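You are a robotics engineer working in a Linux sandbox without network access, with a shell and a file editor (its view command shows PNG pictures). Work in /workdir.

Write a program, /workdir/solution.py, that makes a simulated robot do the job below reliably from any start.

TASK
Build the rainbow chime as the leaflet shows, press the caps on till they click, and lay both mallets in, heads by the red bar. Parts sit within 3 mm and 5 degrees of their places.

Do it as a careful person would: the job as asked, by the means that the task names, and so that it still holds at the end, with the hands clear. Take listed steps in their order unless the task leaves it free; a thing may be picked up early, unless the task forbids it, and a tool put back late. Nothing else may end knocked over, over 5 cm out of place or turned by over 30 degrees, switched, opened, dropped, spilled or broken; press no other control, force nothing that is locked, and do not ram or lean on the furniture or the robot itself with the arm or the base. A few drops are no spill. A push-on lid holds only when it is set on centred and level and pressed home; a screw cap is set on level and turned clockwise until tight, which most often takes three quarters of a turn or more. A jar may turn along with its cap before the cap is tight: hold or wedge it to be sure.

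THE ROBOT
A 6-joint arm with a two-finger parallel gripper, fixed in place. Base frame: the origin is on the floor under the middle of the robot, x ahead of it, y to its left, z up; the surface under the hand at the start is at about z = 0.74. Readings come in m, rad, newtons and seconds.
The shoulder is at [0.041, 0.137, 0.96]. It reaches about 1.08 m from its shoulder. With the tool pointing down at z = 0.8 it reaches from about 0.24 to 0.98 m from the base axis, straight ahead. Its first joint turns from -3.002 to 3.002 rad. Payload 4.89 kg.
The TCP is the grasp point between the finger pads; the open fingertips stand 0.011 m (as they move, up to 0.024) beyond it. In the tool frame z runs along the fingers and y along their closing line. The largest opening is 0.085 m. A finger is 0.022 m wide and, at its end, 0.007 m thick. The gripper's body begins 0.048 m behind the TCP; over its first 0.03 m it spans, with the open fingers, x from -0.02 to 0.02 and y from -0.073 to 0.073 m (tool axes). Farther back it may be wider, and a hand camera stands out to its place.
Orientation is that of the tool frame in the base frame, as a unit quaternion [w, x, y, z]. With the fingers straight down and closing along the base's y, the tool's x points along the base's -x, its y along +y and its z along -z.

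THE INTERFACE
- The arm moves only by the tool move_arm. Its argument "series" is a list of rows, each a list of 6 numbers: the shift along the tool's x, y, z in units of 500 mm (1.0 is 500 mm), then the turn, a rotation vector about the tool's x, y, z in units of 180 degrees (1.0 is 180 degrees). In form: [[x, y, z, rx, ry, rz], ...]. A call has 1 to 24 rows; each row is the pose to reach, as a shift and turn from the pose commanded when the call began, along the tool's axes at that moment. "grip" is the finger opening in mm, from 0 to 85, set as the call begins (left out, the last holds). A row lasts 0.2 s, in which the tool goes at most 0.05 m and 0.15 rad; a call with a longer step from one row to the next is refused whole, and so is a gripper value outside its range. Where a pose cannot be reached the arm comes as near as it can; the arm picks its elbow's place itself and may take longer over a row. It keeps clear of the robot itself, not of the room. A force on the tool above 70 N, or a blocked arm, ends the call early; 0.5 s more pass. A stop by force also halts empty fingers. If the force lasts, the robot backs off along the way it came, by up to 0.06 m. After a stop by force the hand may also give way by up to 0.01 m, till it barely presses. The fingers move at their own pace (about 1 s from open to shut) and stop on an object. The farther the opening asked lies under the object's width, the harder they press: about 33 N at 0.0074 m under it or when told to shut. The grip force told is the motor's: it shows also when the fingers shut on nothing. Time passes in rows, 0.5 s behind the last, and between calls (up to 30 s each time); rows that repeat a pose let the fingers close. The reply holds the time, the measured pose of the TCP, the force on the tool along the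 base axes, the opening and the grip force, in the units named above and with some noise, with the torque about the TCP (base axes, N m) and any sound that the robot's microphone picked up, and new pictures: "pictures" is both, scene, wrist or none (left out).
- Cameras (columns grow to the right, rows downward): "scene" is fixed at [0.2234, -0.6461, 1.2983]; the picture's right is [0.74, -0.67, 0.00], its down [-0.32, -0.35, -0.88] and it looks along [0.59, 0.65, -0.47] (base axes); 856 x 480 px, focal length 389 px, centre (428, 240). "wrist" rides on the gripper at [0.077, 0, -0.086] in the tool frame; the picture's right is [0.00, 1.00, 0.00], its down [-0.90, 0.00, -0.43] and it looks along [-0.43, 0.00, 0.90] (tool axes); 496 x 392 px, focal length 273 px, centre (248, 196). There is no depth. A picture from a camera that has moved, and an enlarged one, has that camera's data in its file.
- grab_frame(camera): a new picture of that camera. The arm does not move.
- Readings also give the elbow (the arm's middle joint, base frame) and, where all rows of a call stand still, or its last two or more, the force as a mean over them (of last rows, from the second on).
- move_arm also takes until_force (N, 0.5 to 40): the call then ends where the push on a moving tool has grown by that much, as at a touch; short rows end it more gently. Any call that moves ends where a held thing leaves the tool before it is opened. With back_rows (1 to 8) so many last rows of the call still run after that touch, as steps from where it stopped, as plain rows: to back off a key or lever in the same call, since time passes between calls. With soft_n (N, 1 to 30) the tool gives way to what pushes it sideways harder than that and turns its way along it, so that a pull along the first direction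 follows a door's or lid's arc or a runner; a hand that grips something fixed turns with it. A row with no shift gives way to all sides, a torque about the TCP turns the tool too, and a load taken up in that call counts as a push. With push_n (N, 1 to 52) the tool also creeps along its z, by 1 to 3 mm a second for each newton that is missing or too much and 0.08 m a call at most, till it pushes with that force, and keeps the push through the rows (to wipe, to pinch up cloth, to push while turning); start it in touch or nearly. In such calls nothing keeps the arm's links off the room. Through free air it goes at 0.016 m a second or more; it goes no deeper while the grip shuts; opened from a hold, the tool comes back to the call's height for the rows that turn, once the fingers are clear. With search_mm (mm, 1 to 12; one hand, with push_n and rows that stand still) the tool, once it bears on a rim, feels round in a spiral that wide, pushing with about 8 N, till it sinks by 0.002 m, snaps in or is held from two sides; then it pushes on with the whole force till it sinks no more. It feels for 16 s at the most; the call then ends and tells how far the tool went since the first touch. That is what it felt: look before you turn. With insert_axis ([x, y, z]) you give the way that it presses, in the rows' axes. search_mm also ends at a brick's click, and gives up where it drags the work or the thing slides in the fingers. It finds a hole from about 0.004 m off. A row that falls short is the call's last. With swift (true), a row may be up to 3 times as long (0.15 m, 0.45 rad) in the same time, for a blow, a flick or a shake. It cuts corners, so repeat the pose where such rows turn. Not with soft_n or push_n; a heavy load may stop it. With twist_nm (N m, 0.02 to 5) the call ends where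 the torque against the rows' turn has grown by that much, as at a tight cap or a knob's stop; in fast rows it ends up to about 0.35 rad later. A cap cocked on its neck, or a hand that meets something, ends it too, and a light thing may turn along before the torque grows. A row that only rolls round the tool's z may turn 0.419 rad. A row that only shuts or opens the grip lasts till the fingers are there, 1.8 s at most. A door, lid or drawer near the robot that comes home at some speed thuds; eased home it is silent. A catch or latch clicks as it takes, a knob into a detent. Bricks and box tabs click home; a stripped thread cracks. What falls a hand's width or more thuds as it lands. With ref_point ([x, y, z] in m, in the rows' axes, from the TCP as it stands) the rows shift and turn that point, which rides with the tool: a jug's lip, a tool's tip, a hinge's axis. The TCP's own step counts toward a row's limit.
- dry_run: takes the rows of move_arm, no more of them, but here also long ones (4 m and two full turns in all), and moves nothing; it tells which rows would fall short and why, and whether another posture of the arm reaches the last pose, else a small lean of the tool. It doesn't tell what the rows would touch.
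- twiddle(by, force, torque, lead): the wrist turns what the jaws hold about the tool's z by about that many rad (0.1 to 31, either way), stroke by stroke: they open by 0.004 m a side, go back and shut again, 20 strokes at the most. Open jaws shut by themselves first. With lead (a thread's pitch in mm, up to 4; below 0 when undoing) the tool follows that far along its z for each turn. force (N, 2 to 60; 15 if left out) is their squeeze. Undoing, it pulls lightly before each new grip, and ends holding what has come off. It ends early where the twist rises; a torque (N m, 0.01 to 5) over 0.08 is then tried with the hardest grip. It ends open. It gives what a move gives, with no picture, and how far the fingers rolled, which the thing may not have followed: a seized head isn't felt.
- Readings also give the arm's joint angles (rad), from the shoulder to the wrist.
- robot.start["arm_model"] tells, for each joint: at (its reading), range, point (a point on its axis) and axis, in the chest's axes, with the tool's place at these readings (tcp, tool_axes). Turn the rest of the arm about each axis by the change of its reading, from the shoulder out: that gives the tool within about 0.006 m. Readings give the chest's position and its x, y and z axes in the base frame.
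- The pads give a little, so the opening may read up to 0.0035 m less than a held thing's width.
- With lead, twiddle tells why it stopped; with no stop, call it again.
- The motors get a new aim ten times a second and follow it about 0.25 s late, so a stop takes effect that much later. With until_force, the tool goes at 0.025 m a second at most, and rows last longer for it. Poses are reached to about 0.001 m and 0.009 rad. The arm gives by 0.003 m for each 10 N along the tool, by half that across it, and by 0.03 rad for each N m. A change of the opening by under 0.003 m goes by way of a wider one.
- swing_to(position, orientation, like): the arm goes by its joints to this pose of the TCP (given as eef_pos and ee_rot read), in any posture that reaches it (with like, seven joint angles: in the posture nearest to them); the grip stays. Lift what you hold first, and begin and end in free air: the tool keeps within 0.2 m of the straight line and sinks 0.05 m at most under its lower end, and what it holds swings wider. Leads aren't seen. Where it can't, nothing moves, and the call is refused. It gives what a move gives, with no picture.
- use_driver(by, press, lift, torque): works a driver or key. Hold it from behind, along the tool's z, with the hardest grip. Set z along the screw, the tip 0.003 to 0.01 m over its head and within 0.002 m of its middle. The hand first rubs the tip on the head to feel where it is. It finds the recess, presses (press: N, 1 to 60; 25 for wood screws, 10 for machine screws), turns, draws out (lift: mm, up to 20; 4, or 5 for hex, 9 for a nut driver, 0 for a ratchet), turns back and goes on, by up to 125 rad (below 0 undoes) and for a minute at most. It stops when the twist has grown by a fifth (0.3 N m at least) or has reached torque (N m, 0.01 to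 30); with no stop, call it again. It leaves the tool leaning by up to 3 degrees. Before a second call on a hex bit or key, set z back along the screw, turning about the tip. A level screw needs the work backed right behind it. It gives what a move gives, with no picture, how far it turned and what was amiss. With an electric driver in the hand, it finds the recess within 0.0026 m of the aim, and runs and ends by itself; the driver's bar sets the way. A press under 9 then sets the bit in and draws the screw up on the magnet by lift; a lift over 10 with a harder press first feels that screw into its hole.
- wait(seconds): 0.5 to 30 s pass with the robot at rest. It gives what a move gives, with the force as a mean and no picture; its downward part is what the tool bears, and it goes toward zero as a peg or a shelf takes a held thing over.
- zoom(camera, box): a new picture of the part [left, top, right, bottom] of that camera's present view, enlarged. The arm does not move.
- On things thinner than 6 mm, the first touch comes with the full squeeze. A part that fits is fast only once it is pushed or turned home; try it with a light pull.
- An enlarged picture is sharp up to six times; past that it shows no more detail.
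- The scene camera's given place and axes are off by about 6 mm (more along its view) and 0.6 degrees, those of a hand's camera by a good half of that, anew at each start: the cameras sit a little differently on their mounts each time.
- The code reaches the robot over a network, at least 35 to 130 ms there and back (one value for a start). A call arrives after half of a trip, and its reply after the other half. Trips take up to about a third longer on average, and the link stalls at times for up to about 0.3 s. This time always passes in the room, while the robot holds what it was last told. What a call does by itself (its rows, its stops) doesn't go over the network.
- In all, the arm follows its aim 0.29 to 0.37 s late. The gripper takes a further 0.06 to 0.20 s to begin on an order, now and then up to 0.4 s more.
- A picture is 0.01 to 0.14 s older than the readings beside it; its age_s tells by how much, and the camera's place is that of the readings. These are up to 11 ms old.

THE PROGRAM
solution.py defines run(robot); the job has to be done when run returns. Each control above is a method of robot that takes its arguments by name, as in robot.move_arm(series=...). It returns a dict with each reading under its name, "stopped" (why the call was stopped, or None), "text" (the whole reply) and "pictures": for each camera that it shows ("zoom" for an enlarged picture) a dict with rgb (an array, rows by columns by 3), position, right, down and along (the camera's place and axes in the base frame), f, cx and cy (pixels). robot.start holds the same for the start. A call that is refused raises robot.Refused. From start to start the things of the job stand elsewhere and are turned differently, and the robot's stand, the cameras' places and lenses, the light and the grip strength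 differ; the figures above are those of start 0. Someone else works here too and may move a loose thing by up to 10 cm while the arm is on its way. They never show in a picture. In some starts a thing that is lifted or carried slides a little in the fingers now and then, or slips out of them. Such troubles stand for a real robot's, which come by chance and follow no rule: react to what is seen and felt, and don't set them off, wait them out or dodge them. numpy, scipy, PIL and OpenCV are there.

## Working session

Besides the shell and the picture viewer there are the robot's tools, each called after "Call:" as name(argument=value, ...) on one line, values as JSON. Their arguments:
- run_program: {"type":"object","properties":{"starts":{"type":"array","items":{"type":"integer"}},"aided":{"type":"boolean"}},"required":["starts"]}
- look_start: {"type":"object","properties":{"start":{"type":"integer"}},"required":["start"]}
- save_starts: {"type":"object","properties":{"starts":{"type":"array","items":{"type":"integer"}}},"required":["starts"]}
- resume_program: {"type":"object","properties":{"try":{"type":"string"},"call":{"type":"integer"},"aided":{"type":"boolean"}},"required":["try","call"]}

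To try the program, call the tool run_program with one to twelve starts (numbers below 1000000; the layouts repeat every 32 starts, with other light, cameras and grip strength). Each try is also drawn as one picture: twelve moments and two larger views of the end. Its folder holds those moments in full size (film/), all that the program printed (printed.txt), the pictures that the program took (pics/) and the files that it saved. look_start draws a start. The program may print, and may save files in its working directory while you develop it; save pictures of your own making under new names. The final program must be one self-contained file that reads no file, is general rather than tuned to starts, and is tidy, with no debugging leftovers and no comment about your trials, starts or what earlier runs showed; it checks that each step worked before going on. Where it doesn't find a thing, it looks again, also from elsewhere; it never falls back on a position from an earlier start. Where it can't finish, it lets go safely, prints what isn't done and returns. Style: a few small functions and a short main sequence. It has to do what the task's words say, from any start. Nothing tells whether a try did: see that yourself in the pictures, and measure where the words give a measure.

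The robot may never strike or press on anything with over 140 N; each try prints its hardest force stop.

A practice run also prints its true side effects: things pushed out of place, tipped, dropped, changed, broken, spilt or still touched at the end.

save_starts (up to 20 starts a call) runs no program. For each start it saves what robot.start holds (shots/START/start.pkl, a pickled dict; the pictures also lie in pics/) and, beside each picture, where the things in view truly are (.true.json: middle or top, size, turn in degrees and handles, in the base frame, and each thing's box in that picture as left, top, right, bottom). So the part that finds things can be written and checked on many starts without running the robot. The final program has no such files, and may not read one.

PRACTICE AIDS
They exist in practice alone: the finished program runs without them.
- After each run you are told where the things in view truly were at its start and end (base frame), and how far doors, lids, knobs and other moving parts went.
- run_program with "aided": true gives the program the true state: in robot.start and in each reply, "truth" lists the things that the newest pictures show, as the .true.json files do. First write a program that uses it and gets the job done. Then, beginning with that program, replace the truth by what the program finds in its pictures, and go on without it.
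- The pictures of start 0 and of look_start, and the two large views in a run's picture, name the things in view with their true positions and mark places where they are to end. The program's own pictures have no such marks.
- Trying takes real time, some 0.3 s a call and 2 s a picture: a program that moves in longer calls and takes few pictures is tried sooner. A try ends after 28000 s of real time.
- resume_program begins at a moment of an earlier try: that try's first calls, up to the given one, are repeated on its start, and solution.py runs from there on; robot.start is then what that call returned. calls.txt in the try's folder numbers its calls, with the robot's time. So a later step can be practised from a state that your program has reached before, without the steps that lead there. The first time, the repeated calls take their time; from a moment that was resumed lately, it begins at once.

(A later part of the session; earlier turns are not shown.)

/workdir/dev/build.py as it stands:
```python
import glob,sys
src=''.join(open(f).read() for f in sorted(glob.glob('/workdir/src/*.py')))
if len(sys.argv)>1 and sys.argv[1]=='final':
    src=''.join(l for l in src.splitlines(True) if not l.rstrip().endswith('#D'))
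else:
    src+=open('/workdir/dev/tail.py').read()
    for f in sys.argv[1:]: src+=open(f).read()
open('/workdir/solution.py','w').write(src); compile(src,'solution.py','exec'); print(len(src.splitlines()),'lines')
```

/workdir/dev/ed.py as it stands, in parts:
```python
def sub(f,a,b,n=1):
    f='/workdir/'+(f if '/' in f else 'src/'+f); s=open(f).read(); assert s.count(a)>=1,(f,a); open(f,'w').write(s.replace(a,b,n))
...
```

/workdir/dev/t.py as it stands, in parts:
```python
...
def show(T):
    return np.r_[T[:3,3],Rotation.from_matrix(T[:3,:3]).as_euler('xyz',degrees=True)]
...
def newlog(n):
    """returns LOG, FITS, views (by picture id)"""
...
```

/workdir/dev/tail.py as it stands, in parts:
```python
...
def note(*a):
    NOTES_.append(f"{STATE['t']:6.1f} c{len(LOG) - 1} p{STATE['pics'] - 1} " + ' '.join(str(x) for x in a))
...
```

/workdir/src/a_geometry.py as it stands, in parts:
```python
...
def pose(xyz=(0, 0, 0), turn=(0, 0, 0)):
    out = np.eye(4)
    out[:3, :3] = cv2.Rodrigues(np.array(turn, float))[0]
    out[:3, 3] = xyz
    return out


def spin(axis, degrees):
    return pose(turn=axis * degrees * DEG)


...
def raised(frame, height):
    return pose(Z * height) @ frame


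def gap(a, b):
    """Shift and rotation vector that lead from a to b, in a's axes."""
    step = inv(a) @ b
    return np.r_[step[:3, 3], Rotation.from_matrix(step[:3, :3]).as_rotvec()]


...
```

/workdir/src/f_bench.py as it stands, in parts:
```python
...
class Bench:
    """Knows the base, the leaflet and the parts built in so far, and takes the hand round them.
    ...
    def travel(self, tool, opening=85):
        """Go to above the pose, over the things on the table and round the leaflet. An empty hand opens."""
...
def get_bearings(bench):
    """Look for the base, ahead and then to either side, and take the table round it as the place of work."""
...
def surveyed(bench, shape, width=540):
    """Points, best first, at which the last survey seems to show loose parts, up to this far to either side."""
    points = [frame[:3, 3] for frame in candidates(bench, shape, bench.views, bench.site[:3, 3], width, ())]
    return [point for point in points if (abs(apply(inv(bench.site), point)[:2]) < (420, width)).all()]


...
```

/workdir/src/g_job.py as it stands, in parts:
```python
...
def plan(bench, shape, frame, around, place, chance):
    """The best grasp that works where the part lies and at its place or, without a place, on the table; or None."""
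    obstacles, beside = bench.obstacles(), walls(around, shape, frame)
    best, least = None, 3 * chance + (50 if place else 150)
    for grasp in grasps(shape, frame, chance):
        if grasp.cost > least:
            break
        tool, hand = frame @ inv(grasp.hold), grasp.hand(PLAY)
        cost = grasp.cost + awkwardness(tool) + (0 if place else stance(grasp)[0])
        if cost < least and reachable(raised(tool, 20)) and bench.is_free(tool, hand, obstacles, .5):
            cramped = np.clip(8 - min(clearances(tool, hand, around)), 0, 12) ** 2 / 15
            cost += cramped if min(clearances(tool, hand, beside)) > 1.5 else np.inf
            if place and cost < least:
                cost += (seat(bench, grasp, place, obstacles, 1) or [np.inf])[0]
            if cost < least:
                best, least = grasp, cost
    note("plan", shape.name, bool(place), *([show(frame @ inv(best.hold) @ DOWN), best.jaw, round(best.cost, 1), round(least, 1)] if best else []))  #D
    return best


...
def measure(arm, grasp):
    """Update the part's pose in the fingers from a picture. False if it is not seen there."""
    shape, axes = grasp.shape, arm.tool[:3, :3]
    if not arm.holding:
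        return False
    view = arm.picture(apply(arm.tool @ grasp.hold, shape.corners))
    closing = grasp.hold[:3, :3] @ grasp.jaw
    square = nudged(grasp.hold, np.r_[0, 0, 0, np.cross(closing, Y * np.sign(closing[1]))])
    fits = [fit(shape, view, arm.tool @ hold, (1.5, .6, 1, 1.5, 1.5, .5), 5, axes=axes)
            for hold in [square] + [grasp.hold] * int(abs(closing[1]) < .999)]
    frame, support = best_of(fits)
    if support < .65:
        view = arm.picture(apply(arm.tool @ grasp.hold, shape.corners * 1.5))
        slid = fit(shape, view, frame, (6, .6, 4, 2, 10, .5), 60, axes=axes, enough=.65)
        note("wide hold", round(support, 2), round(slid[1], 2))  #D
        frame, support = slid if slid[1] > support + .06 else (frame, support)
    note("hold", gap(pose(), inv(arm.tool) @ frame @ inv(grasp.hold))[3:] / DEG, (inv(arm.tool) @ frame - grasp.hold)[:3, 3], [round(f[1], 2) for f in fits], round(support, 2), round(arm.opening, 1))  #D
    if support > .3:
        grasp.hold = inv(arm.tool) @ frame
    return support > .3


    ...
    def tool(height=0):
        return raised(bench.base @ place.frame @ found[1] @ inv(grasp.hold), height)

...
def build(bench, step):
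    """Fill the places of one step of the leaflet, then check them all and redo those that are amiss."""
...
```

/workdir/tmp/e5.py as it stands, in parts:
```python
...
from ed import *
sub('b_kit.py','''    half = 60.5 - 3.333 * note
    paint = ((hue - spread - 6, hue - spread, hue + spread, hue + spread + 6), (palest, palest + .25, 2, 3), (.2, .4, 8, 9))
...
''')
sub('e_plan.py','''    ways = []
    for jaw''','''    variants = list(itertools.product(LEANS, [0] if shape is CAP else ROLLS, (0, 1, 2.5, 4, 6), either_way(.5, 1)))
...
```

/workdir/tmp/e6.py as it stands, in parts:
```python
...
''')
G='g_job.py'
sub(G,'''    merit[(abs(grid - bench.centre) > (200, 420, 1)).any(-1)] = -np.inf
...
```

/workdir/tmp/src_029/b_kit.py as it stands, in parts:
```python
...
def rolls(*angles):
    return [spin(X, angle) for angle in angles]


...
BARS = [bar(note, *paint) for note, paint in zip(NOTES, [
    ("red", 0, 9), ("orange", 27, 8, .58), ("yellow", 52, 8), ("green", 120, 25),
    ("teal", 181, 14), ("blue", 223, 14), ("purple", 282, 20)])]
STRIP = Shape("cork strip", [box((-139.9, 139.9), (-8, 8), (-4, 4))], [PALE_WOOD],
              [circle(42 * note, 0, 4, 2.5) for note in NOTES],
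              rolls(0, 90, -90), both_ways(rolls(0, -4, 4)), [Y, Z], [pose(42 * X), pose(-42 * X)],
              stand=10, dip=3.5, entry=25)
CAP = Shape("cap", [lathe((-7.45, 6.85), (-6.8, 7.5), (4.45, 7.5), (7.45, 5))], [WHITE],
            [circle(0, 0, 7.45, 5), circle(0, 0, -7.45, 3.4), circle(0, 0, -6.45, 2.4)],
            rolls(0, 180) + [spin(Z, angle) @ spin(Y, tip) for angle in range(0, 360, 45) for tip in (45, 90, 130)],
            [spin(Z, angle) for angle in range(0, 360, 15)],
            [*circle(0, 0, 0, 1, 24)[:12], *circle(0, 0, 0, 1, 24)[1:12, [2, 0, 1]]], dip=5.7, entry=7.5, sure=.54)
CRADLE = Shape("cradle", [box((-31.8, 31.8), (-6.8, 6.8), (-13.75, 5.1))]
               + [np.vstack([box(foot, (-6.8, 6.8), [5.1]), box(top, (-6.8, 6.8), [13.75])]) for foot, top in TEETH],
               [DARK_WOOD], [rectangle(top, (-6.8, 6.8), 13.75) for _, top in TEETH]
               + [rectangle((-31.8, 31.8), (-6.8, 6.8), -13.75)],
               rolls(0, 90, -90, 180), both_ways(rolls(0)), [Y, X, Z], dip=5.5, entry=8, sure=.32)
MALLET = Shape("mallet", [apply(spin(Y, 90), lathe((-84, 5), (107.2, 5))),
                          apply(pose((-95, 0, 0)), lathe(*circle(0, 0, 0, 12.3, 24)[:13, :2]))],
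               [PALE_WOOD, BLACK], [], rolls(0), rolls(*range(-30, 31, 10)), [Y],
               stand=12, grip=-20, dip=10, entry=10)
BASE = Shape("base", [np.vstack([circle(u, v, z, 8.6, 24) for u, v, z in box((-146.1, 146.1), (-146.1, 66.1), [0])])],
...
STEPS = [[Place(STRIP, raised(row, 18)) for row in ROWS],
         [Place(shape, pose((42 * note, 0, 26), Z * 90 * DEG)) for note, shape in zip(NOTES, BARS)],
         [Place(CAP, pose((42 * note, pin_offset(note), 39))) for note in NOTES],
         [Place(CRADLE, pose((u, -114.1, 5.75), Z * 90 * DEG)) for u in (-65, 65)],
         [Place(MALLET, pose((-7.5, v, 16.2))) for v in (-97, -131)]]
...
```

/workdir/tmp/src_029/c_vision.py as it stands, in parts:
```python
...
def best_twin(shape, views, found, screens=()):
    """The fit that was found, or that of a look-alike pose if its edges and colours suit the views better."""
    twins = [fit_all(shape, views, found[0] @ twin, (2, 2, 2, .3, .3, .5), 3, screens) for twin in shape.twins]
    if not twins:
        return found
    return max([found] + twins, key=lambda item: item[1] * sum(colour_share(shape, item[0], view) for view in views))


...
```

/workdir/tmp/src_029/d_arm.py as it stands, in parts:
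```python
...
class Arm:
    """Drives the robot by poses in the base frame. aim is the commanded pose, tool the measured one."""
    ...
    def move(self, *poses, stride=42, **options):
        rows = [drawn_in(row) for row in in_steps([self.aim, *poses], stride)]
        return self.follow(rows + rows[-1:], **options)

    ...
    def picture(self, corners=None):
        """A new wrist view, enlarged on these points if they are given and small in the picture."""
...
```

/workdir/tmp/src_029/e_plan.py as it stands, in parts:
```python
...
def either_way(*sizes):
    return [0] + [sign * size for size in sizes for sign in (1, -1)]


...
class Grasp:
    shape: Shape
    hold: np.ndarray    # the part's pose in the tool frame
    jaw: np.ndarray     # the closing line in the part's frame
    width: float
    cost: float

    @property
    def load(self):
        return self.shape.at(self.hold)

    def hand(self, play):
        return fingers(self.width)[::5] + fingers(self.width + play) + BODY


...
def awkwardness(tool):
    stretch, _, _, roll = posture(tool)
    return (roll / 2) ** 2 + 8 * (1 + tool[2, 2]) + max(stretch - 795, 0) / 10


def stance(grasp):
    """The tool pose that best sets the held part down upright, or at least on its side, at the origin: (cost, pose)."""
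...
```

Call:
run_program(starts=[16,17,20])

```text
start 16: the program ran to its end; ended at 1024 s after 729 calls; force stops 0; side effects: none; picture: runs/032_start16/film.png
truly, at the start (base frame, m): chime base middle [0.888, 0.121, 0.769], turned -91.0 degrees; cork strip middle [0.758, -0.103, 0.754], turned 11.0 degrees; cork strip middle [0.768, -0.149, 0.754], turned 11.0 degrees; red chime bar middle [0.871, 0.408, 0.754], turned -78.0 degrees; orange chime bar middle [0.724, 0.376, 0.754], turned -78.0 degrees; yellow chime bar middle [0.969, 0.429, 0.754], turned -78.0 degrees; green chime bar middle [0.773, 0.386, 0.754], turned -78.0 degrees; teal chime bar middle [0.676, 0.365, 0.754], turned -78.0 degrees; blue chime bar middle [0.92, 0.418, 0.754], turned -78.0 degrees; purple chime bar middle [0.822, 0.397, 0.754], turned -78.0 degrees; mallet cradle middle [0.68, -0.337, 0.754], turned -107.0 degrees; mallet cradle middle [0.932, -0.274, 0.754], turned 91.0 degrees; chime mallet middle [0.664, 0.151, 0.764], turned -78.0 degrees; chime mallet middle [0.699, 0.159, 0.764], turned -78.0 degrees; pin cap middle [0.989, -0.099, 0.747], turned -120.0 degrees; pin cap middle [0.863, -0.36, 0.747], turned -20.0 degrees
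truly, at the end (base frame, m): chime base middle [0.888, 0.121, 0.769], turned -91.0 degrees; cork strip middle [0.961, 0.12, 0.776], turned 87.0 degrees; cork strip middle [0.894, 0.12, 0.776], turned -88.0 degrees; red chime bar middle [0.93, 0.246, 0.784], turned -1.0 degrees; orange chime bar middle [0.929, 0.204, 0.784], turned 179.0 degrees; yellow chime bar middle [0.929, 0.163, 0.784], turned 179.0 degrees; green chime bar middle [0.927, 0.12, 0.784], turned 179.0 degrees; teal chime bar middle [0.928, 0.078, 0.784], turned 179.0 degrees; blue chime bar middle [0.927, 0.036, 0.784], turned 179.0 degrees; purple chime bar middle [0.926, -0.005, 0.784], turned 179.0 degrees; mallet cradle middle [0.815, 0.186, 0.764], turned -91.0 degrees; mallet cradle middle [0.813, 0.056, 0.764], turned 89.0 degrees; chime mallet middle [0.831, 0.128, 0.774], turned -91.0 degrees; chime mallet middle [0.797, 0.129, 0.774], turned -91.0 degrees; pin cap middle [0.954, -0.006, 0.797], turned -132.0 degrees; pin cap middle [0.959, 0.078, 0.797], turned 9.0 degrees
troubles 1 calls 730

start 17: the program ran to its end; ended at 1007 s after 693 calls; force stops 0; side effects: none; picture: runs/032_start17/film.png
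truly, at the start (base frame, m): chime base middle [0.626, -0.375, 0.769], turned -140.0 degrees; cork strip middle [0.382, -0.507, 0.754], turned -40.0 degrees; cork strip middle [0.352, -0.543, 0.754], turned -40.0 degrees; red chime bar middle [0.871, -0.177, 0.754], turned -114.0 degrees; orange chime bar middle [0.733, -0.117, 0.754], turned -114.0 degrees; yellow chime bar middle [0.962, -0.217, 0.754], turned -114.0 degrees; green chime bar middle [0.779, -0.137, 0.754], turned -114.0 degrees; teal chime bar middle [0.687, -0.097, 0.754], turned -114.0 degrees; blue chime bar middle [0.916, -0.197, 0.754], turned -114.0 degrees; purple chime bar middle [0.825, -0.157, 0.754], turned -114.0 degrees; mallet cradle middle [0.276, -0.731, 0.754], turned 111.0 degrees; mallet cradle middle [0.414, -0.745, 0.754], turned 172.0 degrees; chime mallet middle [0.415, -0.274, 0.764], turned -142.0 degrees; chime mallet middle [0.438, -0.303, 0.764], turned -142.0 degrees; pin cap middle [0.533, -0.609, 0.747], turned -46.0 degrees; pin cap middle [0.56, -0.749, 0.747], turned -96.0 degrees
truly, at the end (base frame, m): chime base middle [0.626, -0.375, 0.769], turned -140.0 degrees; cork strip middle [0.674, -0.432, 0.776], turned 37.0 degrees; cork strip middle [0.631, -0.38, 0.776], turned 42.0 degrees; red chime bar middle [0.749, -0.325, 0.784], turned 130.0 degrees; orange chime bar middle [0.716, -0.352, 0.784], turned 130.0 degrees; yellow chime bar middle [0.685, -0.379, 0.784], turned -50.0 degrees; green chime bar middle [0.651, -0.406, 0.784], turned 130.0 degrees; teal chime bar middle [0.62, -0.432, 0.784], turned 129.0 degrees; blue chime bar middle [0.587, -0.46, 0.784], turned 129.0 degrees; purple chime bar middle [0.555, -0.486, 0.784], turned 130.0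 degrees; mallet cradle middle [0.63, -0.276, 0.764], turned -140.0 degrees; mallet cradle middle [0.529, -0.359, 0.764], turned -140.0 degrees; chime mallet middle [0.597, -0.326, 0.774], turned -140.0 degrees; chime mallet middle [0.575, -0.3, 0.774], turned -141.0 degrees; pin cap middle [0.673, -0.432, 0.797], turned -36.0 degrees; pin cap middle [0.572, -0.508, 0.797], turned -69.0 degrees
troubles 0 calls 694

start 20: the program ran to its end; ended at 1064 s after 819 calls; force stops 0; side effects: none; picture: runs/032_start20/film.png
truly, at the start (base frame, m): chime base middle [0.828, 0.107, 0.769], turned -93.0 degrees; cork strip middle [0.723, -0.102, 0.754], turned 3.0 degrees; cork strip middle [0.726, -0.149, 0.754], turned 3.0 degrees; red chime bar middle [0.883, 0.416, 0.754], turned -105.0 degrees; orange chime bar middle [0.739, 0.456, 0.754], turned -105.0 degrees; yellow chime bar middle [0.98, 0.39, 0.754], turned -105.0 degrees; green chime bar middle [0.787, 0.443, 0.754], turned -105.0 degrees; teal chime bar middle [0.691, 0.47, 0.754], turned -105.0 degrees; blue chime bar middle [0.932, 0.403, 0.754], turned -105.0 degrees; purple chime bar middle [0.835, 0.43, 0.754], turned -105.0 degrees; mallet cradle middle [0.861, -0.374, 0.754], turned 112.0 degrees; mallet cradle middle [0.715, -0.197, 0.754], turned 89.0 degrees; chime mallet middle [0.595, 0.161, 0.764], turned -95.0 degrees; chime mallet middle [0.631, 0.158, 0.764], turned -95.0 degrees; pin cap middle [1.001, -0.164, 0.747], turned 162.0 degrees; pin cap middle [0.872, -0.199, 0.747], turned -120.0 degrees
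truly, at the end (base frame, m): chime base middle [0.829, 0.107, 0.769], turned -93.0 degrees; cork strip middle [0.902, 0.104, 0.776], turned 85.0 degrees; cork strip middle [0.835, 0.107, 0.776], turned -90.0 degrees; red chime bar middle [0.874, 0.232, 0.784], turned 177.0 degrees; orange chime bar middle [0.872, 0.19, 0.784], turned 177.0 degrees; yellow chime bar middle [0.87, 0.147, 0.784], turned 177.0 degrees; green chime bar middle [0.868, 0.105, 0.784], turned 177.0 degrees; teal chime bar middle [0.866, 0.064, 0.784], turned 177.0 degrees; blue chime bar middle [0.865, 0.022, 0.784], turned 178.0 degrees; purple chime bar middle [0.863, -0.022, 0.784], turned 177.0 degrees; mallet cradle middle [0.752, 0.045, 0.764], turned 87.0 degrees; mallet cradle middle [0.758, 0.175, 0.764], turned 88.0 degrees; chime mallet middle [0.771, 0.116, 0.774], turned -93.0 degrees; chime mallet middle [0.739, 0.135, 0.774], turned -92.0 degrees; pin cap middle [0.891, -0.022, 0.797], turned 144.0 degrees; pin cap middle [0.906, 0.145, 0.797], turned -108.0 degrees
Stopped: the mallet does not stay in its place. Not built in: mallet.
troubles 1 calls 820
```

```bash
cd /workdir/dev; python odd.py 032; grep -n "leaflet" ../runs/032*/notes.txt | cut -c1-200; awk '/plan mallet/{f=1} f' ../runs/032_start20/notes.txt | grep -E "plan|hold|seated|pregrasp" | cut -c1-170
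```

```text
== 032_start16
yellow 420.7 c287 p97 plan yellow bar True
yellow 420.7 c287 p97 plan yellow bar False [963.4 426.3 771.9 -20. -11.3 106.4] [0. 1. 0.] 8.6 11.5
yellow 440.6 c297 p98 TROUBLE yellow bar 25.9 [961.9 427.4 792.5 -19.6 -11. 106.4]
yellow 440.6 c297 p98 park [ 698.2 -265.2 780.3 -0. -0. -40. ] part [ 695.8 -263.2 760.5 20. 11.9 -40. ] 23
mallet 1023.8 c729 p249 end cpu 56 low inspects 0
== 032_start17
cradle 851.4 c582 p214 felt [ 0.02 -0.24 -0.21] [ 0. -0.2 1.1]
mallet 1006.7 c693 p254 end cpu 52 low inspects 0
== 032_start20
teal   196.5 c144 p56 hold [ 3.44 0.05 -0.21] [-1.09 0.05 2.8 ] [0.8, 0.8] 0.8 24.6
orange 231.9 c169 p62 TROUBLE orange bar 0.1 [738. 455.8 844.3 -6.1 0.3 74.5]
green  306.8 c225 p78 felt [ 1.2 -0.35 -1.03] [-0.3 -0.9 0.9]
yellow 470.8 c340 p111 overview [-0.63 -1.12 -0.01 0. 0. -0.09] 0.85
mallet 951.2 c721 p254 hold [-8.05 3.88 -0.56] [11.59 -0.25 5.35] [0.59, 0.56] 0.71 9.8
mallet 970.2 c736 p260 seated [-10.72 -0.92 -0.07 0.09 1.83 0.16] 0.79 mallet
mallet 972.0 c739 p262 seated [-9.79 -0.9 -0.44 -0.09 2.05 0.68] 0.77 mallet
mallet 993.6 c759 p269 hold [ 0.16 4.31 -0.04] [14.02 -0.16 0.53] [0.53] 0.65 9.5
mallet 1016.5 c777 p274 seated [ 6.33 0.91 -0.39 0.12 -1.72 0.19] 0.52 mallet
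mallet 1018.3 c780 p276 seated [ 6.1 1.03 -0.51 -0.08 -1.72 -0.34] 0.51 mallet
mallet 1039.6 c798 p283 hold [0.14 3.83 0.05] [15.19 -0.17 0.93] [0.56] 0.67 9.4
mallet 1060.8 c815 p288 seated [ 4.39 0.48 -0.33 0.13 -1.08 0.18] 0.53 mallet
mallet 1062.6 c818 p290 seated [ 3.98 0.74 -0.46 -0.1 -1.15 -0.14] 0.51 mallet
mallet 1063.9 c819 p290 end cpu 66 low inspects 0
../runs/032_start16/notes.txt:3:  27.7 c22 p11 leaflet 6 [1083.3  126.5  745.9    0.     0.   -98.6] [-6.7 45.9  0.   0.   0.  -7.6]
../runs/032_start16/notes.txt:10:  40.1 c32 p16 leaflet 5 [1075.7  122.5  745.9    0.     0.   -98.6] [-2.6 38.   0.   0.   0.  -7.6]
../runs/032_start17/notes.txt:4:  57.5 c42 p21 leaflet 7 [ 752.2 -544.4  743.3    0.     0.  -137.1] [12.8 62.2  0.   0.   0.   3. ]
../runs/032_start17/notes.txt:14:  81.2 c58 p29 leaflet 9 [ 751.5 -544.   743.3    0.     0.  -137.1] [13.1 59.4  0.   0.   0.   3. ]
../runs/032_start20/notes.txt:3:  26.5 c22 p11 leaflet 4 [1007.4   87.   737.4    0.     0.   -94.3] [10.5 34.5  0.   0.   0.  -1.8]
../runs/032_start20/notes.txt:13:  47.0 c38 p19 leaflet 5 [1015.8   90.8  737.4    0.     0.   -94.3] [ 6.3 38.3  0.   0.   0.  -1.8]
 896.0 c680 p243 plan mallet True [594.1 180.5 779.3  -8.   -5.9  86.3] [-0. -1. -0.] 1.2 2.9
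 902.1 c683 p244 pregrasp [-1.19  0.31 -0.03] 0.83 [-0.04  0.26 -0.61  0.02  0.64  0.17] 0.8
 915.3 c694 p245 hold [-0.3   0.25 -0.17] [-0.49 -0.15 -1.29] [0.88, 0.88] 0.88 9.5
 921.0 c699 p247 hold [0.02 0.84 0.06] [-0.46 -0.04 -1.06] [0.75, 0.75] 0.75 9.5
 937.5 c711 p251 plan mallet True [634.9 178.7 781.2   8.    5.9  86.3] [-0. -1. -0.] 1.2 3.0
 943.6 c714 p252 pregrasp [ 0.27  0.43 -0.14] 0.77 [-0.08  0.27 -0.8   0.   -0.03 -0.02] 0.8
 951.2 c721 p254 wide hold 0.59 0.71
 951.2 c721 p254 hold [-8.05  3.88 -0.56] [11.59 -0.25  5.35] [0.59, 0.56] 0.71 9.8
 956.7 c727 p257 wide hold 0.61 0.64
 956.7 c727 p257 hold [0.21 0.6  0.04] [ 0.22  0.08 -1.19] [0.61] 0.61 9.8
 970.2 c735 p259 seated [ 1.21 -0.45 -0.13 -0.42  0.2  -0.1 ] 0.75 mallet
 970.2 c736 p260 seated [-10.72  -0.92  -0.07   0.09   1.83   0.16] 0.79 mallet
 972.0 c739 p262 seated [-9.79 -0.9  -0.44 -0.09  2.05  0.68] 0.77 mallet
 976.0 c745 p266 plan mallet True [737.9 150.7 786.6  -0.    0.   87.7] [-0. -1. -0.] 0.0 1.1
 981.3 c748 p267 pregrasp [-0.51 -0.07  0.11] 0.82 [ 0.03 -0.07  0.24  0.05  0.11  0.04] 0.81
 993.6 c759 p269 wide hold 0.53 0.65
 993.6 c759 p269 hold [ 0.16  4.31 -0.04] [14.02 -0.16  0.53] [0.53] 0.65 9.5
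 998.6 c764 p271 hold [-0.11 -0.32  0.1 ] [0.72 0.03 0.12] [0.65] 0.65 9.5
1016.5 c776 p273 seated [ 1.22 -0.47 -0.25 -0.4   0.17 -0.07] 0.76 mallet
1016.5 c777 p274 seated [ 6.33  0.91 -0.39  0.12 -1.72  0.19] 0.52 mallet
1018.3 c780 p276 seated [ 6.1   1.03 -0.51 -0.08 -1.72 -0.34] 0.51 mallet
1023.4 c786 p280 plan mallet True [739.4 152.9 788.7  -0.1   0.   87.5] [-0. -1. -0.] 0.0 1.1
1029.5 c789 p281 pregrasp [ 0.62  0.51 -0.14] 0.84 [-0.03  0.44 -1.33  0.06  0.1   0.04] 0.83
1039.6 c798 p283 wide hold 0.56 0.67
1039.6 c798 p283 hold [0.14 3.83 0.05] [15.19 -0.17  0.93] [0.56] 0.67 9.4
1044.6 c803 p285 hold [-0.11 -0.16 -0.01] [ 0.61  0.01 -0.06] [0.66] 0.66 9.4
1060.8 c814 p287 seated [ 1.18 -0.58 -0.22 -0.41  0.16 -0.16] 0.76 mallet
1060.8 c815 p288 seated [ 4.39  0.48 -0.33  0.13 -1.08  0.18] 0.53 mallet
1062.6 c818 p290 seated [ 3.98  0.74 -0.46 -0.1  -1.15 -0.14] 0.51 mallet
```

```bash
cd /workdir/dev; python - <<'E'
from ed import sub
sub('b_kit.py','''rolls(0), rolls(*range(-30, 31, 10)), [Y],
               stand=12''','''rolls(0), rolls(*range(-30, 31, 10)), [Y],
               [pose(shift * X) for shift in (-20, -10, 10, 20)], stand=12''')
sub('e_plan.py','''    def hand(self, play):''','''    @property
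    def is_blind(self):
        """Whether the camera sees neither end of the part well: a mallet's handle reaches out of the picture."""
        return self.shape is MALLET and self.hold[0, 0] > 0

    def hand(self, play):''')
sub('g_job.py','''cost = grasp.cost + awkwardness(tool) + (0 if place else stance(grasp)[0])''','''cost = grasp.cost + awkwardness(tool) + (8 * grasp.is_blind if place else stance(grasp)[0])''')
sub('g_job.py','''    shape, axes = grasp.shape, arm.tool[:3, :3]
''','''    shape, axes, slide = grasp.shape, arm.tool[:3, :3], .4 if grasp.is_blind else 6
''')
sub('g_job.py','''(1.5, .6, 1, 1.5, 1.5, .5), 5, axes=axes)''','''(slide / 4, .6, 1, 1.5, 1.5, .5), 5, axes=axes)''')
sub('g_job.py','''(6, .6, 4, 2, 10, .5)''','''(slide, .6, 4, 2, 10, .5)''')
E
python build.py; awk 'length>120 && !/#D/' ../src/*.py; cat off.py | head -50; cat w13.py; grep -n "plan yellow\|plan blue" ../runs/032_start16/notes.txt | cut -c1-150;  python calls.py 032_start16:274:283
```

```text
1453 lines
import pickle,numpy as np,cv2,sys,glob
from scipy.spatial.transform import Rotation as Ro
from scipy.optimize import least_squares
np.set_printoptions(precision=4,suppress=True,linewidth=200)
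X0=np.array([2.543e-3,0.62e-3,1.61e-3,0.43e-3,2.46e-3,4.75e-3])
def load(n): return pickle.load(open(glob.glob(f'/workdir/runs/{n}*/log.pkl')[0],'rb'))
def cam(w,x=X0):
    Rc=np.array([w['right'],w['down'],w['along']]).T; Rc=Ro.from_matrix(Rc).as_matrix()
    return Rc@Ro.from_rotvec(x[3:6]).as_matrix(), np.array(w['position'])+Rc@x[:3]
def proj(w,P,x=X0):
    R,p=cam(w,x); d=(P-p)@R
    return d[...,:2]/d[...,2:]*w['f']+[w['cx']-.5,w['cy']-.5]
def ray(w,uv,x=X0):
    R,p=cam(w,x); return p,R@np.array([(uv[0]+.5-w['cx'])/w['f'],(uv[1]+.5-w['cy'])/w['f'],1])
def back(w,uv,z,x=X0):
    p,d=ray(w,uv,x); return p+d*(z-p[2])/d[2]
def tri(obs,x=X0):
    A=np.zeros((3,3));b=np.zeros(3)
    for w,uv in obs:
        p,d=ray(w,uv,x); d/=np.linalg.norm(d); M=np.eye(3)-np.outer(d,d); A+=M;b+=M@p
    return np.linalg.solve(A,b)
def rect(w,o,ex,ey,rx,ry,res,x=X0,grid=None):
    a=np.arange(rx[0],rx[1],res); b=np.arange(ry[1],ry[0],-res)
    P=o+a[None,:,None]*ex+b[:,None,None]*ey
    uv=proj(w,P,x).astype(np.float32)
    im=cv2.remap(w['rgb'],uv[...,0],uv[...,1],cv2.INTER_CUBIC)
    if grid:
        for g in np.arange(np.ceil(rx[0]/grid)*grid,rx[1],grid):
            X=int(round((g-rx[0])/res)); im[::6,min(X,im.shape[1]-1)]=(0,255,255); cv2.putText(im,f'{g*1e3:.0f}',(X+1,10),0,.35,(255,255,255))
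        for g in np.arange(np.ceil(ry[0]/grid)*grid,ry[1],grid):
            Y=int(round((ry[1]-g)/res)); im[min(Y,im.shape[0]-1),::6]=(0,255,255); cv2.putText(im,f'{g*1e3:.0f}',(1,Y-1),0,.35,(255,255,255))
    return im
def save(n,im): cv2.imwrite('/workdir/tmp/'+n+'.png',im[...,::-1])
def axes(deg):
    a=np.radians(deg); return np.array([np.cos(a),np.sin(a),0]),np.array([-np.sin(a),np.cos(a),0])
Z=np.array([0,0,1.])
def qR(q): return Ro.from_quat([q[1],q[2],q[3],q[0]]).as_matrix()
def fk(m,q):
    R=np.eye(3);t=np.zeros(3);ax=[];pt=[]
    for i in (0,1,3,4,5,6):
        a=R@np.array(m['axis'][i]);a/=np.linalg.norm(a);p=R@np.array(m['point'][i])+t
        Q=Ro.from_rotvec(a*(q[i]-m['at'][i])).as_matrix(); R=Q@R; t=Q@(t-p)+p; ax.append(a);pt.append(p)
    tcp=R@np.array(m['tcp'])+t
    J=np.array([np.r_[np.cross(a,tcp-p),a] for a,p in zip(ax,pt)]).T
    return tcp+[0,0,.96],R@np.array(m['tool_axes']).T,J
from t import *
run=sys.argv[1]; L,F,V=newlog(run); p=int(sys.argv[2])
save('m',[overlay(V(i),txt=f'p{i}',size=(420,332)) for i in range(p-8,p+1)],3)
108: 378.3 c259 p89 plan blue bar True [917.6 417.1 774.6  -8.   -5.9 103.1] [0. 1. 0.] 2.2 4.3
120: 420.7 c287 p97 plan yellow bar True
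121: 420.7 c287 p97 plan yellow bar False [963.4 426.3 771.9 -20.  -11.3 106.4] [0. 1. 0.] 8.6 11.5
130: 460.7 c310 p102 plan yellow bar True [ 696.5 -262.   765.3    0.9   -6.   -37.1] [-0. -1. -0.] 1.7 1.8
== 032_start16
274 401.6 move_arm 6 {} [926.2  40.  825.9] [0.7, 0.1, -0.8] 0.0253 45.0  
275 402.7 move_arm 2 {} [925.9  38.5 825.9] [-0.2, 0.0, -1.7] 0.0253 45.0  
276 403.9 move_arm 2 {} [926.2  38.4 824.5] [0.4, -0.4, -0.2] 0.0253 44.7  
277 405.1 move_arm 2 {} [926.8  37.6 825.3] [0.5, -1.1, -0.7] 0.0253 44.6  
278 406.2 move_arm 2 {} [927.3  38.5 824.8] [0.4, 0.7, -1.0] 0.0253 44.6  
279 411.6 move_arm 23 {'until_force': 6} [927.   38.1 806.2] [0.0, -0.4, 0.8] 0.0253 45.0 stopped in row 23: the force on the tool changed by as much as was ask 
280 412.8 move_arm 1 {'grip': 31.9} [927.   38.2 806.2] [0.1, -0.2, 0.1] 0.0322 0.1  
281 414.3 move_arm 4 {} [925.9  39.4 842.7] [-0.1, -0.2, -0.2] 0.0322 0.1  
282 418.4 move_arm 11 {'grip': 85.0} [948.8 420.6 883. ] [-0.2, 0.1, -0.8] 0.0849 0.0  
283 0 grab_frame 0  [0] None None None  
```

```bash
cd /workdir/dev; cat t.py | head -70; cat > w20.py <<'E'
from t import *
import glob
for run in ['032_start20','032_start16','032_start17']+[d.split('/')[-1] for d in sorted(glob.glob('/workdir/runs/028*'))]:
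    L,F,V=newlog(run); out=[]
    for f in F:
        if f['by']=='is_seated' and f['shape']=='mallet':
            v=V(f['views'][0],f['mount']) if False else V(f['views'][0]); v.mount[:]=f['mount']
            fr,s=best_twin(MALLET,[v],f['out'])
            out.append((f['views'][0],gap(f['guess'],f['out'][0])[0].round(1),round(f['out'][1],2),gap(f['guess'],fr)[0].round(1),round(s,2)))
    print(run,out)
E
python w20.py
```

```text
"""offline helpers on top of the real sources"""
import glob,pickle,sys,os,time,json
src=''.join(open(f).read() for f in sorted(glob.glob('/workdir/src/*.py')))
open('/workdir/tmp/prog.py','w').write(src)
sys.path.insert(0,'/workdir/tmp')
from prog import *
import prog
from types import SimpleNamespace as NS
prog.note=lambda *a: print(*a) if VERB else None
prog.show=lambda T: T[:3,3]
VERB=0
np.set_printoptions(precision=2,suppress=True,linewidth=200)
M0=pose((2.543,.62,1.61),(.43e-3,2.46e-3,4.75e-3))
def load(n): return pickle.load(open(glob.glob(f'/workdir/runs/{n}*/log.pkl')[0],'rb'))
def toolpose(r):
    q=r['ee_rot']; return pose(np.array(r['eef_pos'])*1000,Rotation.from_quat([*q[1:],q[0]]).as_rotvec())
def oldviews(L,mount):
    p=L[0]['pictures']['wrist']; mount=pose(pose(turn=camera_turn(p))[:3,:3].T@(np.array(p['position'])-L[0]['eef_pos'])*1000)@mount
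    out=[]
    for r in L:
        if 'eef_pos' in r: last=r
        for k,p in r['pictures'].items():
            if k!='scene':
                v=View(p,toolpose(last),last['width']*1000,mount); v.tag=r['tag']; v.raw=p['rgb']; v.truth=r.get('truth'); v.kind=k; out.append(v)
    return out
def save(n,ims,cols=3):
    if isinstance(ims,list):
        h=max(i.shape[0] for i in ims); w=max(i.shape[1] for i in ims); cols=min(cols,len(ims))
        W=np.zeros((h*((len(ims)+cols-1)//cols),w*cols,3),np.uint8)
        for k,i in enumerate(ims): W[k//cols*h:k//cols*h+i.shape[0],k%cols*w:k%cols*w+i.shape[1]]=i
        ims=W
    cv2.imwrite('/workdir/tmp/'+n+'.png',ims[...,::-1])
def overlay(v,shape=None,T=None,screens=(),txt='',crop=False,size=(496,392),hand=False):
    im=v.raw.copy(); s=1; o=np.zeros(2)
    if shape is not None:
        hid=v.hidden(screens); m=match(shape,T,v,hid,2)
        px=v.project(apply(T,shape.corners))
        if crop:
            lo,hi=np.clip(px.min(0)-12,0,[495,391]),np.clip(px.max(0)+12,0,[495,391]); s=min(size[0]/(hi[0]-lo[0]+1),size[1]/(hi[1]-lo[1]+1),8); o=(lo+hi)/2-np.array(size)/2/s
    if not crop or shape is None: s=size[0]/496
    im=cv2.warpAffine(im,np.array([[s,0,-o[0]*s],[0,s,-o[1]*s]]),size,flags=cv2.INTER_CUBIC)
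    if hand:
        for sol in fingers(v.opening):
            cv2.polylines(im,[cv2.convexHull(np.int32((v.project(apply(v.tool,sol))-o)*s))],True,(0,255,255),1)
    if shape is not None and m:
        p=v.project(apply(T,m['points'])); d=norm(m['edges']-p,axis=1)
        for q,e,w in zip(p,d,m['weights']):
            cv2.circle(im,tuple(np.int32((q-o)*s*8)),8,(0,255,0) if e<1 and w>0 else (255,0,255),-1,cv2.LINE_AA,3)
    cv2.putText(im,txt,(3,13),0,.45,(0,0,0),3); cv2.putText(im,txt,(3,13),0,.45,(255,255,0),1)
    return im
def show(T):
    return np.r_[T[:3,3],Rotation.from_matrix(T[:3,:3]).as_euler('xyz',degrees=True)]
prog.show=show
def newlog(n):
    """returns LOG, FITS, views (by picture id)"""
    L,F=load(n); V=[]; cast=np.ones(3,np.float32)
    for i,r in enumerate(L):
        if 'eef_pos' in r: last=r
        for k,p in r['pictures'].items(): V.append((i,p,last))
    class Lazy:
        def __len__(s): return len(V)
        def pose(s,i): return toolpose(V[i][2])
        def __call__(s,i,mount=None):
            c,p,last=V[i]; p=dict(p); p['rgb']=cv2.imdecode(p['rgb'],1)
            v=View(p,NS(tool=toolpose(last),opening=last['width']*1000,mount=F[-1]['mount'] if mount is None else mount,cast=cast)); v.id=i; v.call=c; return v
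    Z_=Lazy(); Z_.cast=cast; find_cast(NS(arm=NS(cast=cast),views=[Z_(i) for i in range(1,10)]))
    return L,F,Z_
SH={s.name:s for s in BARS+[STRIP,CAP,CRADLE,MALLET,BASE]}
def fitpic(f,V,**k):
    v=V(f['views'][-1],f['mount'])Traceback (most recent call last):
  File "/workdir/dev/w20.py", line 4, in <module>
    L,F,V=newlog(run); out=[]
          ~~~~~~^^^^^
  File "/workdir/dev/t.py", line 66, in newlog
    Z_=Lazy(); Z_.cast=cast; find_cast(NS(arm=NS(cast=cast),views=[Z_(i) for i in range(1,10)]))
                             ~~~~~~~~~^^^^^^^^^^^^^^^^^^^^^^^^^^^^^^^^^^^^^^^^^^^^^^^^^^^^^^^^^^
  File "/workdir/tmp/prog.py", line 832, in find_cast
    grid, cast = floor_grid(bench.site[:3, 3], 250, 10), bench.arm.cast
                            ^^^^^^^^^^
AttributeError: 'types.SimpleNamespace' object has no attribute 'site'
```

```bash
cd /workdir/dev; sed -i 's/find_cast(NS(arm=NS(cast=cast),/find_cast(NS(site=AHEAD,arm=NS(cast=cast),/' t.py; cat > w20.py <<'E'
from t import *
import glob
for run in ['032_start20','032_start16','032_start17']+[d.split('/')[-1] for d in sorted(glob.glob('/workdir/runs/028*'))]:
    L,F,V=newlog(run); out=[]
    for f in F:
        if f['by']=='is_seated' and f['shape']=='mallet':
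            v=V(f['views'][0],f['mount'])
            fr,s=best_twin(MALLET,[v],f['out'])
            out.append('%.1f/%.2f>%.1f/%.2f'%(gap(f['guess'],f['out'][0])[0],f['out'][1],gap(f['guess'],fr)[0],s))
    print(run,*out)
E
python w20.py
```

```text
032_start20 1.2/0.75>1.2/0.75 -10.7/0.79>-11.1/0.80 -9.8/0.77>-10.1/0.79 1.2/0.76>1.3/0.76 6.3/0.52>-15.3/0.80 6.1/0.51>-15.3/0.78 1.2/0.76>1.2/0.76 4.4/0.53>-17.6/0.74 4.0/0.51>-17.7/0.79
032_start16 0.8/0.73>0.8/0.73 0.4/0.77>0.4/0.77
032_start17 -0.6/0.77>-0.6/0.77 0.1/0.83>0.1/0.83
028_start101 0.9/0.83>0.9/0.83 1.8/0.84>1.9/0.86
028_start102 -0.0/0.75>-0.0/0.75 0.4/0.78>0.5/0.80
028_start103 -0.3/0.82>-0.3/0.82 -1.7/0.85>-1.7/0.85
028_start104 -0.3/0.73>-0.3/0.73 0.7/0.73>0.7/0.73
028_start105 0.2/0.85>0.2/0.85 0.4/0.65>0.5/0.87
028_start106 0.3/0.84>0.3/0.84 -0.1/0.86>0.1/0.86
028_start107 1.4/0.73>1.3/0.76 -0.5/0.76>-0.5/0.76
028_start108 0.4/0.78>0.5/0.78 -0.5/0.81>-0.3/0.82
028_start109 0.3/0.73>0.3/0.73 -0.1/0.76>0.0/0.77
028_start110 0.7/0.74>0.7/0.74 1.2/0.78>1.5/0.79
028_start111 0.1/0.72>0.1/0.72 0.7/0.80>1.0/0.82
028_start130 0.1/0.74>0.1/0.75 -0.7/0.72>-0.8/0.72
```

```bash
cd /workdir/dev; cat > hook_far.py <<'E'


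# ---- development only: go on from a chime that lacks its yellow bar, without steep grips
def _run(robot):
    global ROLLS, LEANS
    ROLLS, LEANS = either_way(4), either_way(6, 12)
    robot.start = {**robot.wait(seconds=1), "pictures": robot.grab_frame(camera="wrist")["pictures"]}
    bench = Bench(Arm(robot))
    bench.done = STEPS[0] + [p for p in STEPS[1] if 'yellow' not in p.shape.name]
    arm = bench.arm
    arm.move(raised(arm.aim, 80))
    get_bearings(bench)
    build(bench, STEPS[1])
    bench.travel(bench.arm.aim)
E
python build.py hook_far.py
```

```text
1467 lines
```

Call:
resume_program(try="032_start16", call=281)

```text
start 16: the program ran to its end; ended at 555 s after 106 calls; force stops 0; side effects: none; picture: runs/033_start16/film.png
truly, at the start (base frame, m): chime base middle [0.888, 0.121, 0.769], turned -91.0 degrees; cork strip middle [0.758, -0.103, 0.754], turned 11.0 degrees; cork strip middle [0.768, -0.149, 0.754], turned 11.0 degrees; red chime bar middle [0.871, 0.408, 0.754], turned -78.0 degrees; orange chime bar middle [0.724, 0.376, 0.754], turned -78.0 degrees; yellow chime bar middle [0.969, 0.429, 0.754], turned -78.0 degrees; green chime bar middle [0.773, 0.386, 0.754], turned -78.0 degrees; teal chime bar middle [0.676, 0.365, 0.754], turned -78.0 degrees; blue chime bar middle [0.92, 0.418, 0.754], turned -78.0 degrees; purple chime bar middle [0.822, 0.397, 0.754], turned -78.0 degrees; mallet cradle middle [0.68, -0.337, 0.754], turned -107.0 degrees; mallet cradle middle [0.932, -0.274, 0.754], turned 91.0 degrees; chime mallet middle [0.664, 0.151, 0.764], turned -78.0 degrees; chime mallet middle [0.699, 0.159, 0.764], turned -78.0 degrees; pin cap middle [0.989, -0.099, 0.747], turned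 -120.0 degrees; pin cap middle [0.863, -0.36, 0.747], turned -20.0 degrees
truly, at the end (base frame, m): chime base middle [0.888, 0.121, 0.769], turned -91.0 degrees; cork strip middle [0.961, 0.12, 0.776], turned 87.0 degrees; cork strip middle [0.894, 0.12, 0.776], turned -88.0 degrees; red chime bar middle [0.93, 0.247, 0.784], turned -1.0 degrees; orange chime bar middle [0.929, 0.204, 0.784], turned 179.0 degrees; yellow chime bar middle [0.928, 0.162, 0.784], turned 179.0 degrees; green chime bar middle [0.927, 0.12, 0.784], turned 179.0 degrees; teal chime bar middle [0.928, 0.078, 0.784], turned 179.0 degrees; blue chime bar middle [0.927, 0.036, 0.784], turned 179.0 degrees; purple chime bar middle [0.926, -0.005, 0.784], turned 179.0 degrees; mallet cradle middle [0.932, -0.274, 0.754], turned 91.0 degrees; chime mallet middle [0.664, 0.151, 0.764], turned -78.0 degrees; chime mallet middle [0.699, 0.159, 0.764], turned -78.0 degrees; pin cap middle [0.989, -0.099, 0.747], turned -120.0 degrees; mallet rest middle [0.683, 0.147, 0.754], turned -78.0 degrees; leaflet middle [1.153, 0.11, 0.873], turned -98.0 degrees
troubles 1 calls 107
```

```bash
cd /workdir/dev; python build.py final; grep -v "spot\|calib" ../runs/033*/notes.txt | cut -c1-160 | head -50
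```

```text
1372 lines
 443.2 c23 p10 cast [1.02 1.01 0.96]
 446.7 c25 p11 base [927.9 122.1 764.3   0.4   0.1 -91. ] [0.63, 0.86]
 446.7 c25 p11 leaflet 7 [1083.5  126.3  746.     0.     0.   -98.6] [-6.8 45.9  0.   0.   0.  -7.6]
 459.0 c35 p16 mount [-2.21 -0.35  6.45] [ 8.82  1.51 -2.3 ] base [927.6 120.  757.4  -0.    0.  -90.8] median px 0.141
 459.0 c35 p16 leaflet 6 [1075.7  124.3  746.     0.     0.   -98.6] [-4.6 37.9  0.   0.   0.  -7.6]
 492.6 c61 p30 inspect yellow bar [969.1 428.9 753.4   0.7  -0.1 102.3] 0.85
 492.6 c61 p30 plan yellow bar True
 492.6 c61 p30 plan yellow bar False
 492.6 c61 p30 drag yellow bar [966.9 428.3 784.4  -0.  -30.   15. ] [-68.38 -14.95   0.  ]
 506.0 c65 p30 dragged [-62.3  -14.64  -0.64] [ 2.6  0.2 12.7]
 507.5 c66 p30 TROUBLE yellow bar 0.2 [904.2 413.2 805.8  -0.1 -30.   15.2]
 512.1 c73 p34 inspect yellow bar [905.2 415.6 753.5   0.5  -0.  102.3] 0.85
 512.1 c73 p34 plan yellow bar True [904.3 413.8 774.   -3.5 -12.  103.1] [0. 1. 0.] 1.9 4.1
 517.9 c76 p35 pregrasp [ 0.47  0.4  -0.16] 0.86 [ 0.12  0.31  0.4   0.07  0.15 -0.05] 0.87
 529.4 c83 p35 gripped 25.3 44.6 [ 0.52 -0.32  0.38] [ 0.6 -0.5  0.8]
 531.1 c85 p36 hold [ 0.32 -0.37 -0.25] [-0.4  -0.08  0.94] [0.86, 0.86] 0.86 25.3
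 536.4 c88 p37 base check [ 0.12  0.11 -0.    0.    0.   -0.12] 0.73
 537.9 c90 p38 hold [0.22 0.03 0.01] [ 0.04  0.02 -0.15] [0.9, 0.9] 0.9 25.3
 542.3 c93 p38 entry [-0.27 -0.16  0.26 -0.13 -0.22  0.32]
 548.2 c94 p38 sunk [-0.08 -0.38  0.01] [0.7 0.4 0.7] 
 553.4 c98 p39 overview [ 0.11 -0.2  -0.    0.    0.    0.14] 0.85
 553.4 c99 p40 seated [ 0.79  0.96 -0.43 -0.95  0.17 -0.29] 0.78 red bar
 553.4 c100 p41 seated [ 0.97  0.36 -0.34 -0.1  -0.13  0.04] 0.86 orange bar
 553.4 c101 p42 seated [ 0.05 -0.04 -0.27  0.72 -0.21 -0.4 ] 0.81 yellow bar
 553.4 c102 p43 seated [ 0.79  0.33 -0.62  0.41  1.38  0.19] 0.71 green bar
 553.4 c103 p44 seated [ 0.77 -0.17 -0.36 -2.26 -0.3  -0.03] 0.87 teal bar
 553.4 c104 p45 seated [ 0.66  0.27 -0.11 -0.2  -0.26 -0.04] 0.84 blue bar
 553.4 c105 p46 seated [ 0.52  0.49 -0.48  0.9  -0.65 -0.03] 0.78 purple bar
 555.4 c106 p46 end cpu 7
```

```bash
cd /workdir/dev; cat > hook_head.py <<'E'


# ---- development only: begin the search at a wrong heading, then list the leads
def _run(robot):
    global AHEAD
    off = 68 if robot.start["eef_pos"][1] > 0 else -68
    AHEAD = spin(Z, off) @ AHEAD
    note("offset", off)
    bench = Bench(Arm(robot))
    get_bearings(bench)
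    note("site", show(bench.site))
    for shape, n in [(STRIP, 2), (CAP, 7), (CRADLE, 2), (MALLET, 2)] + [(b, 1) for b in BARS]:
        note("leads", shape.name, [p[:2].round() for p in surveyed(bench, shape)[:n + 1]])
E
python build.py hook_head.py
```

```text
1466 lines
```

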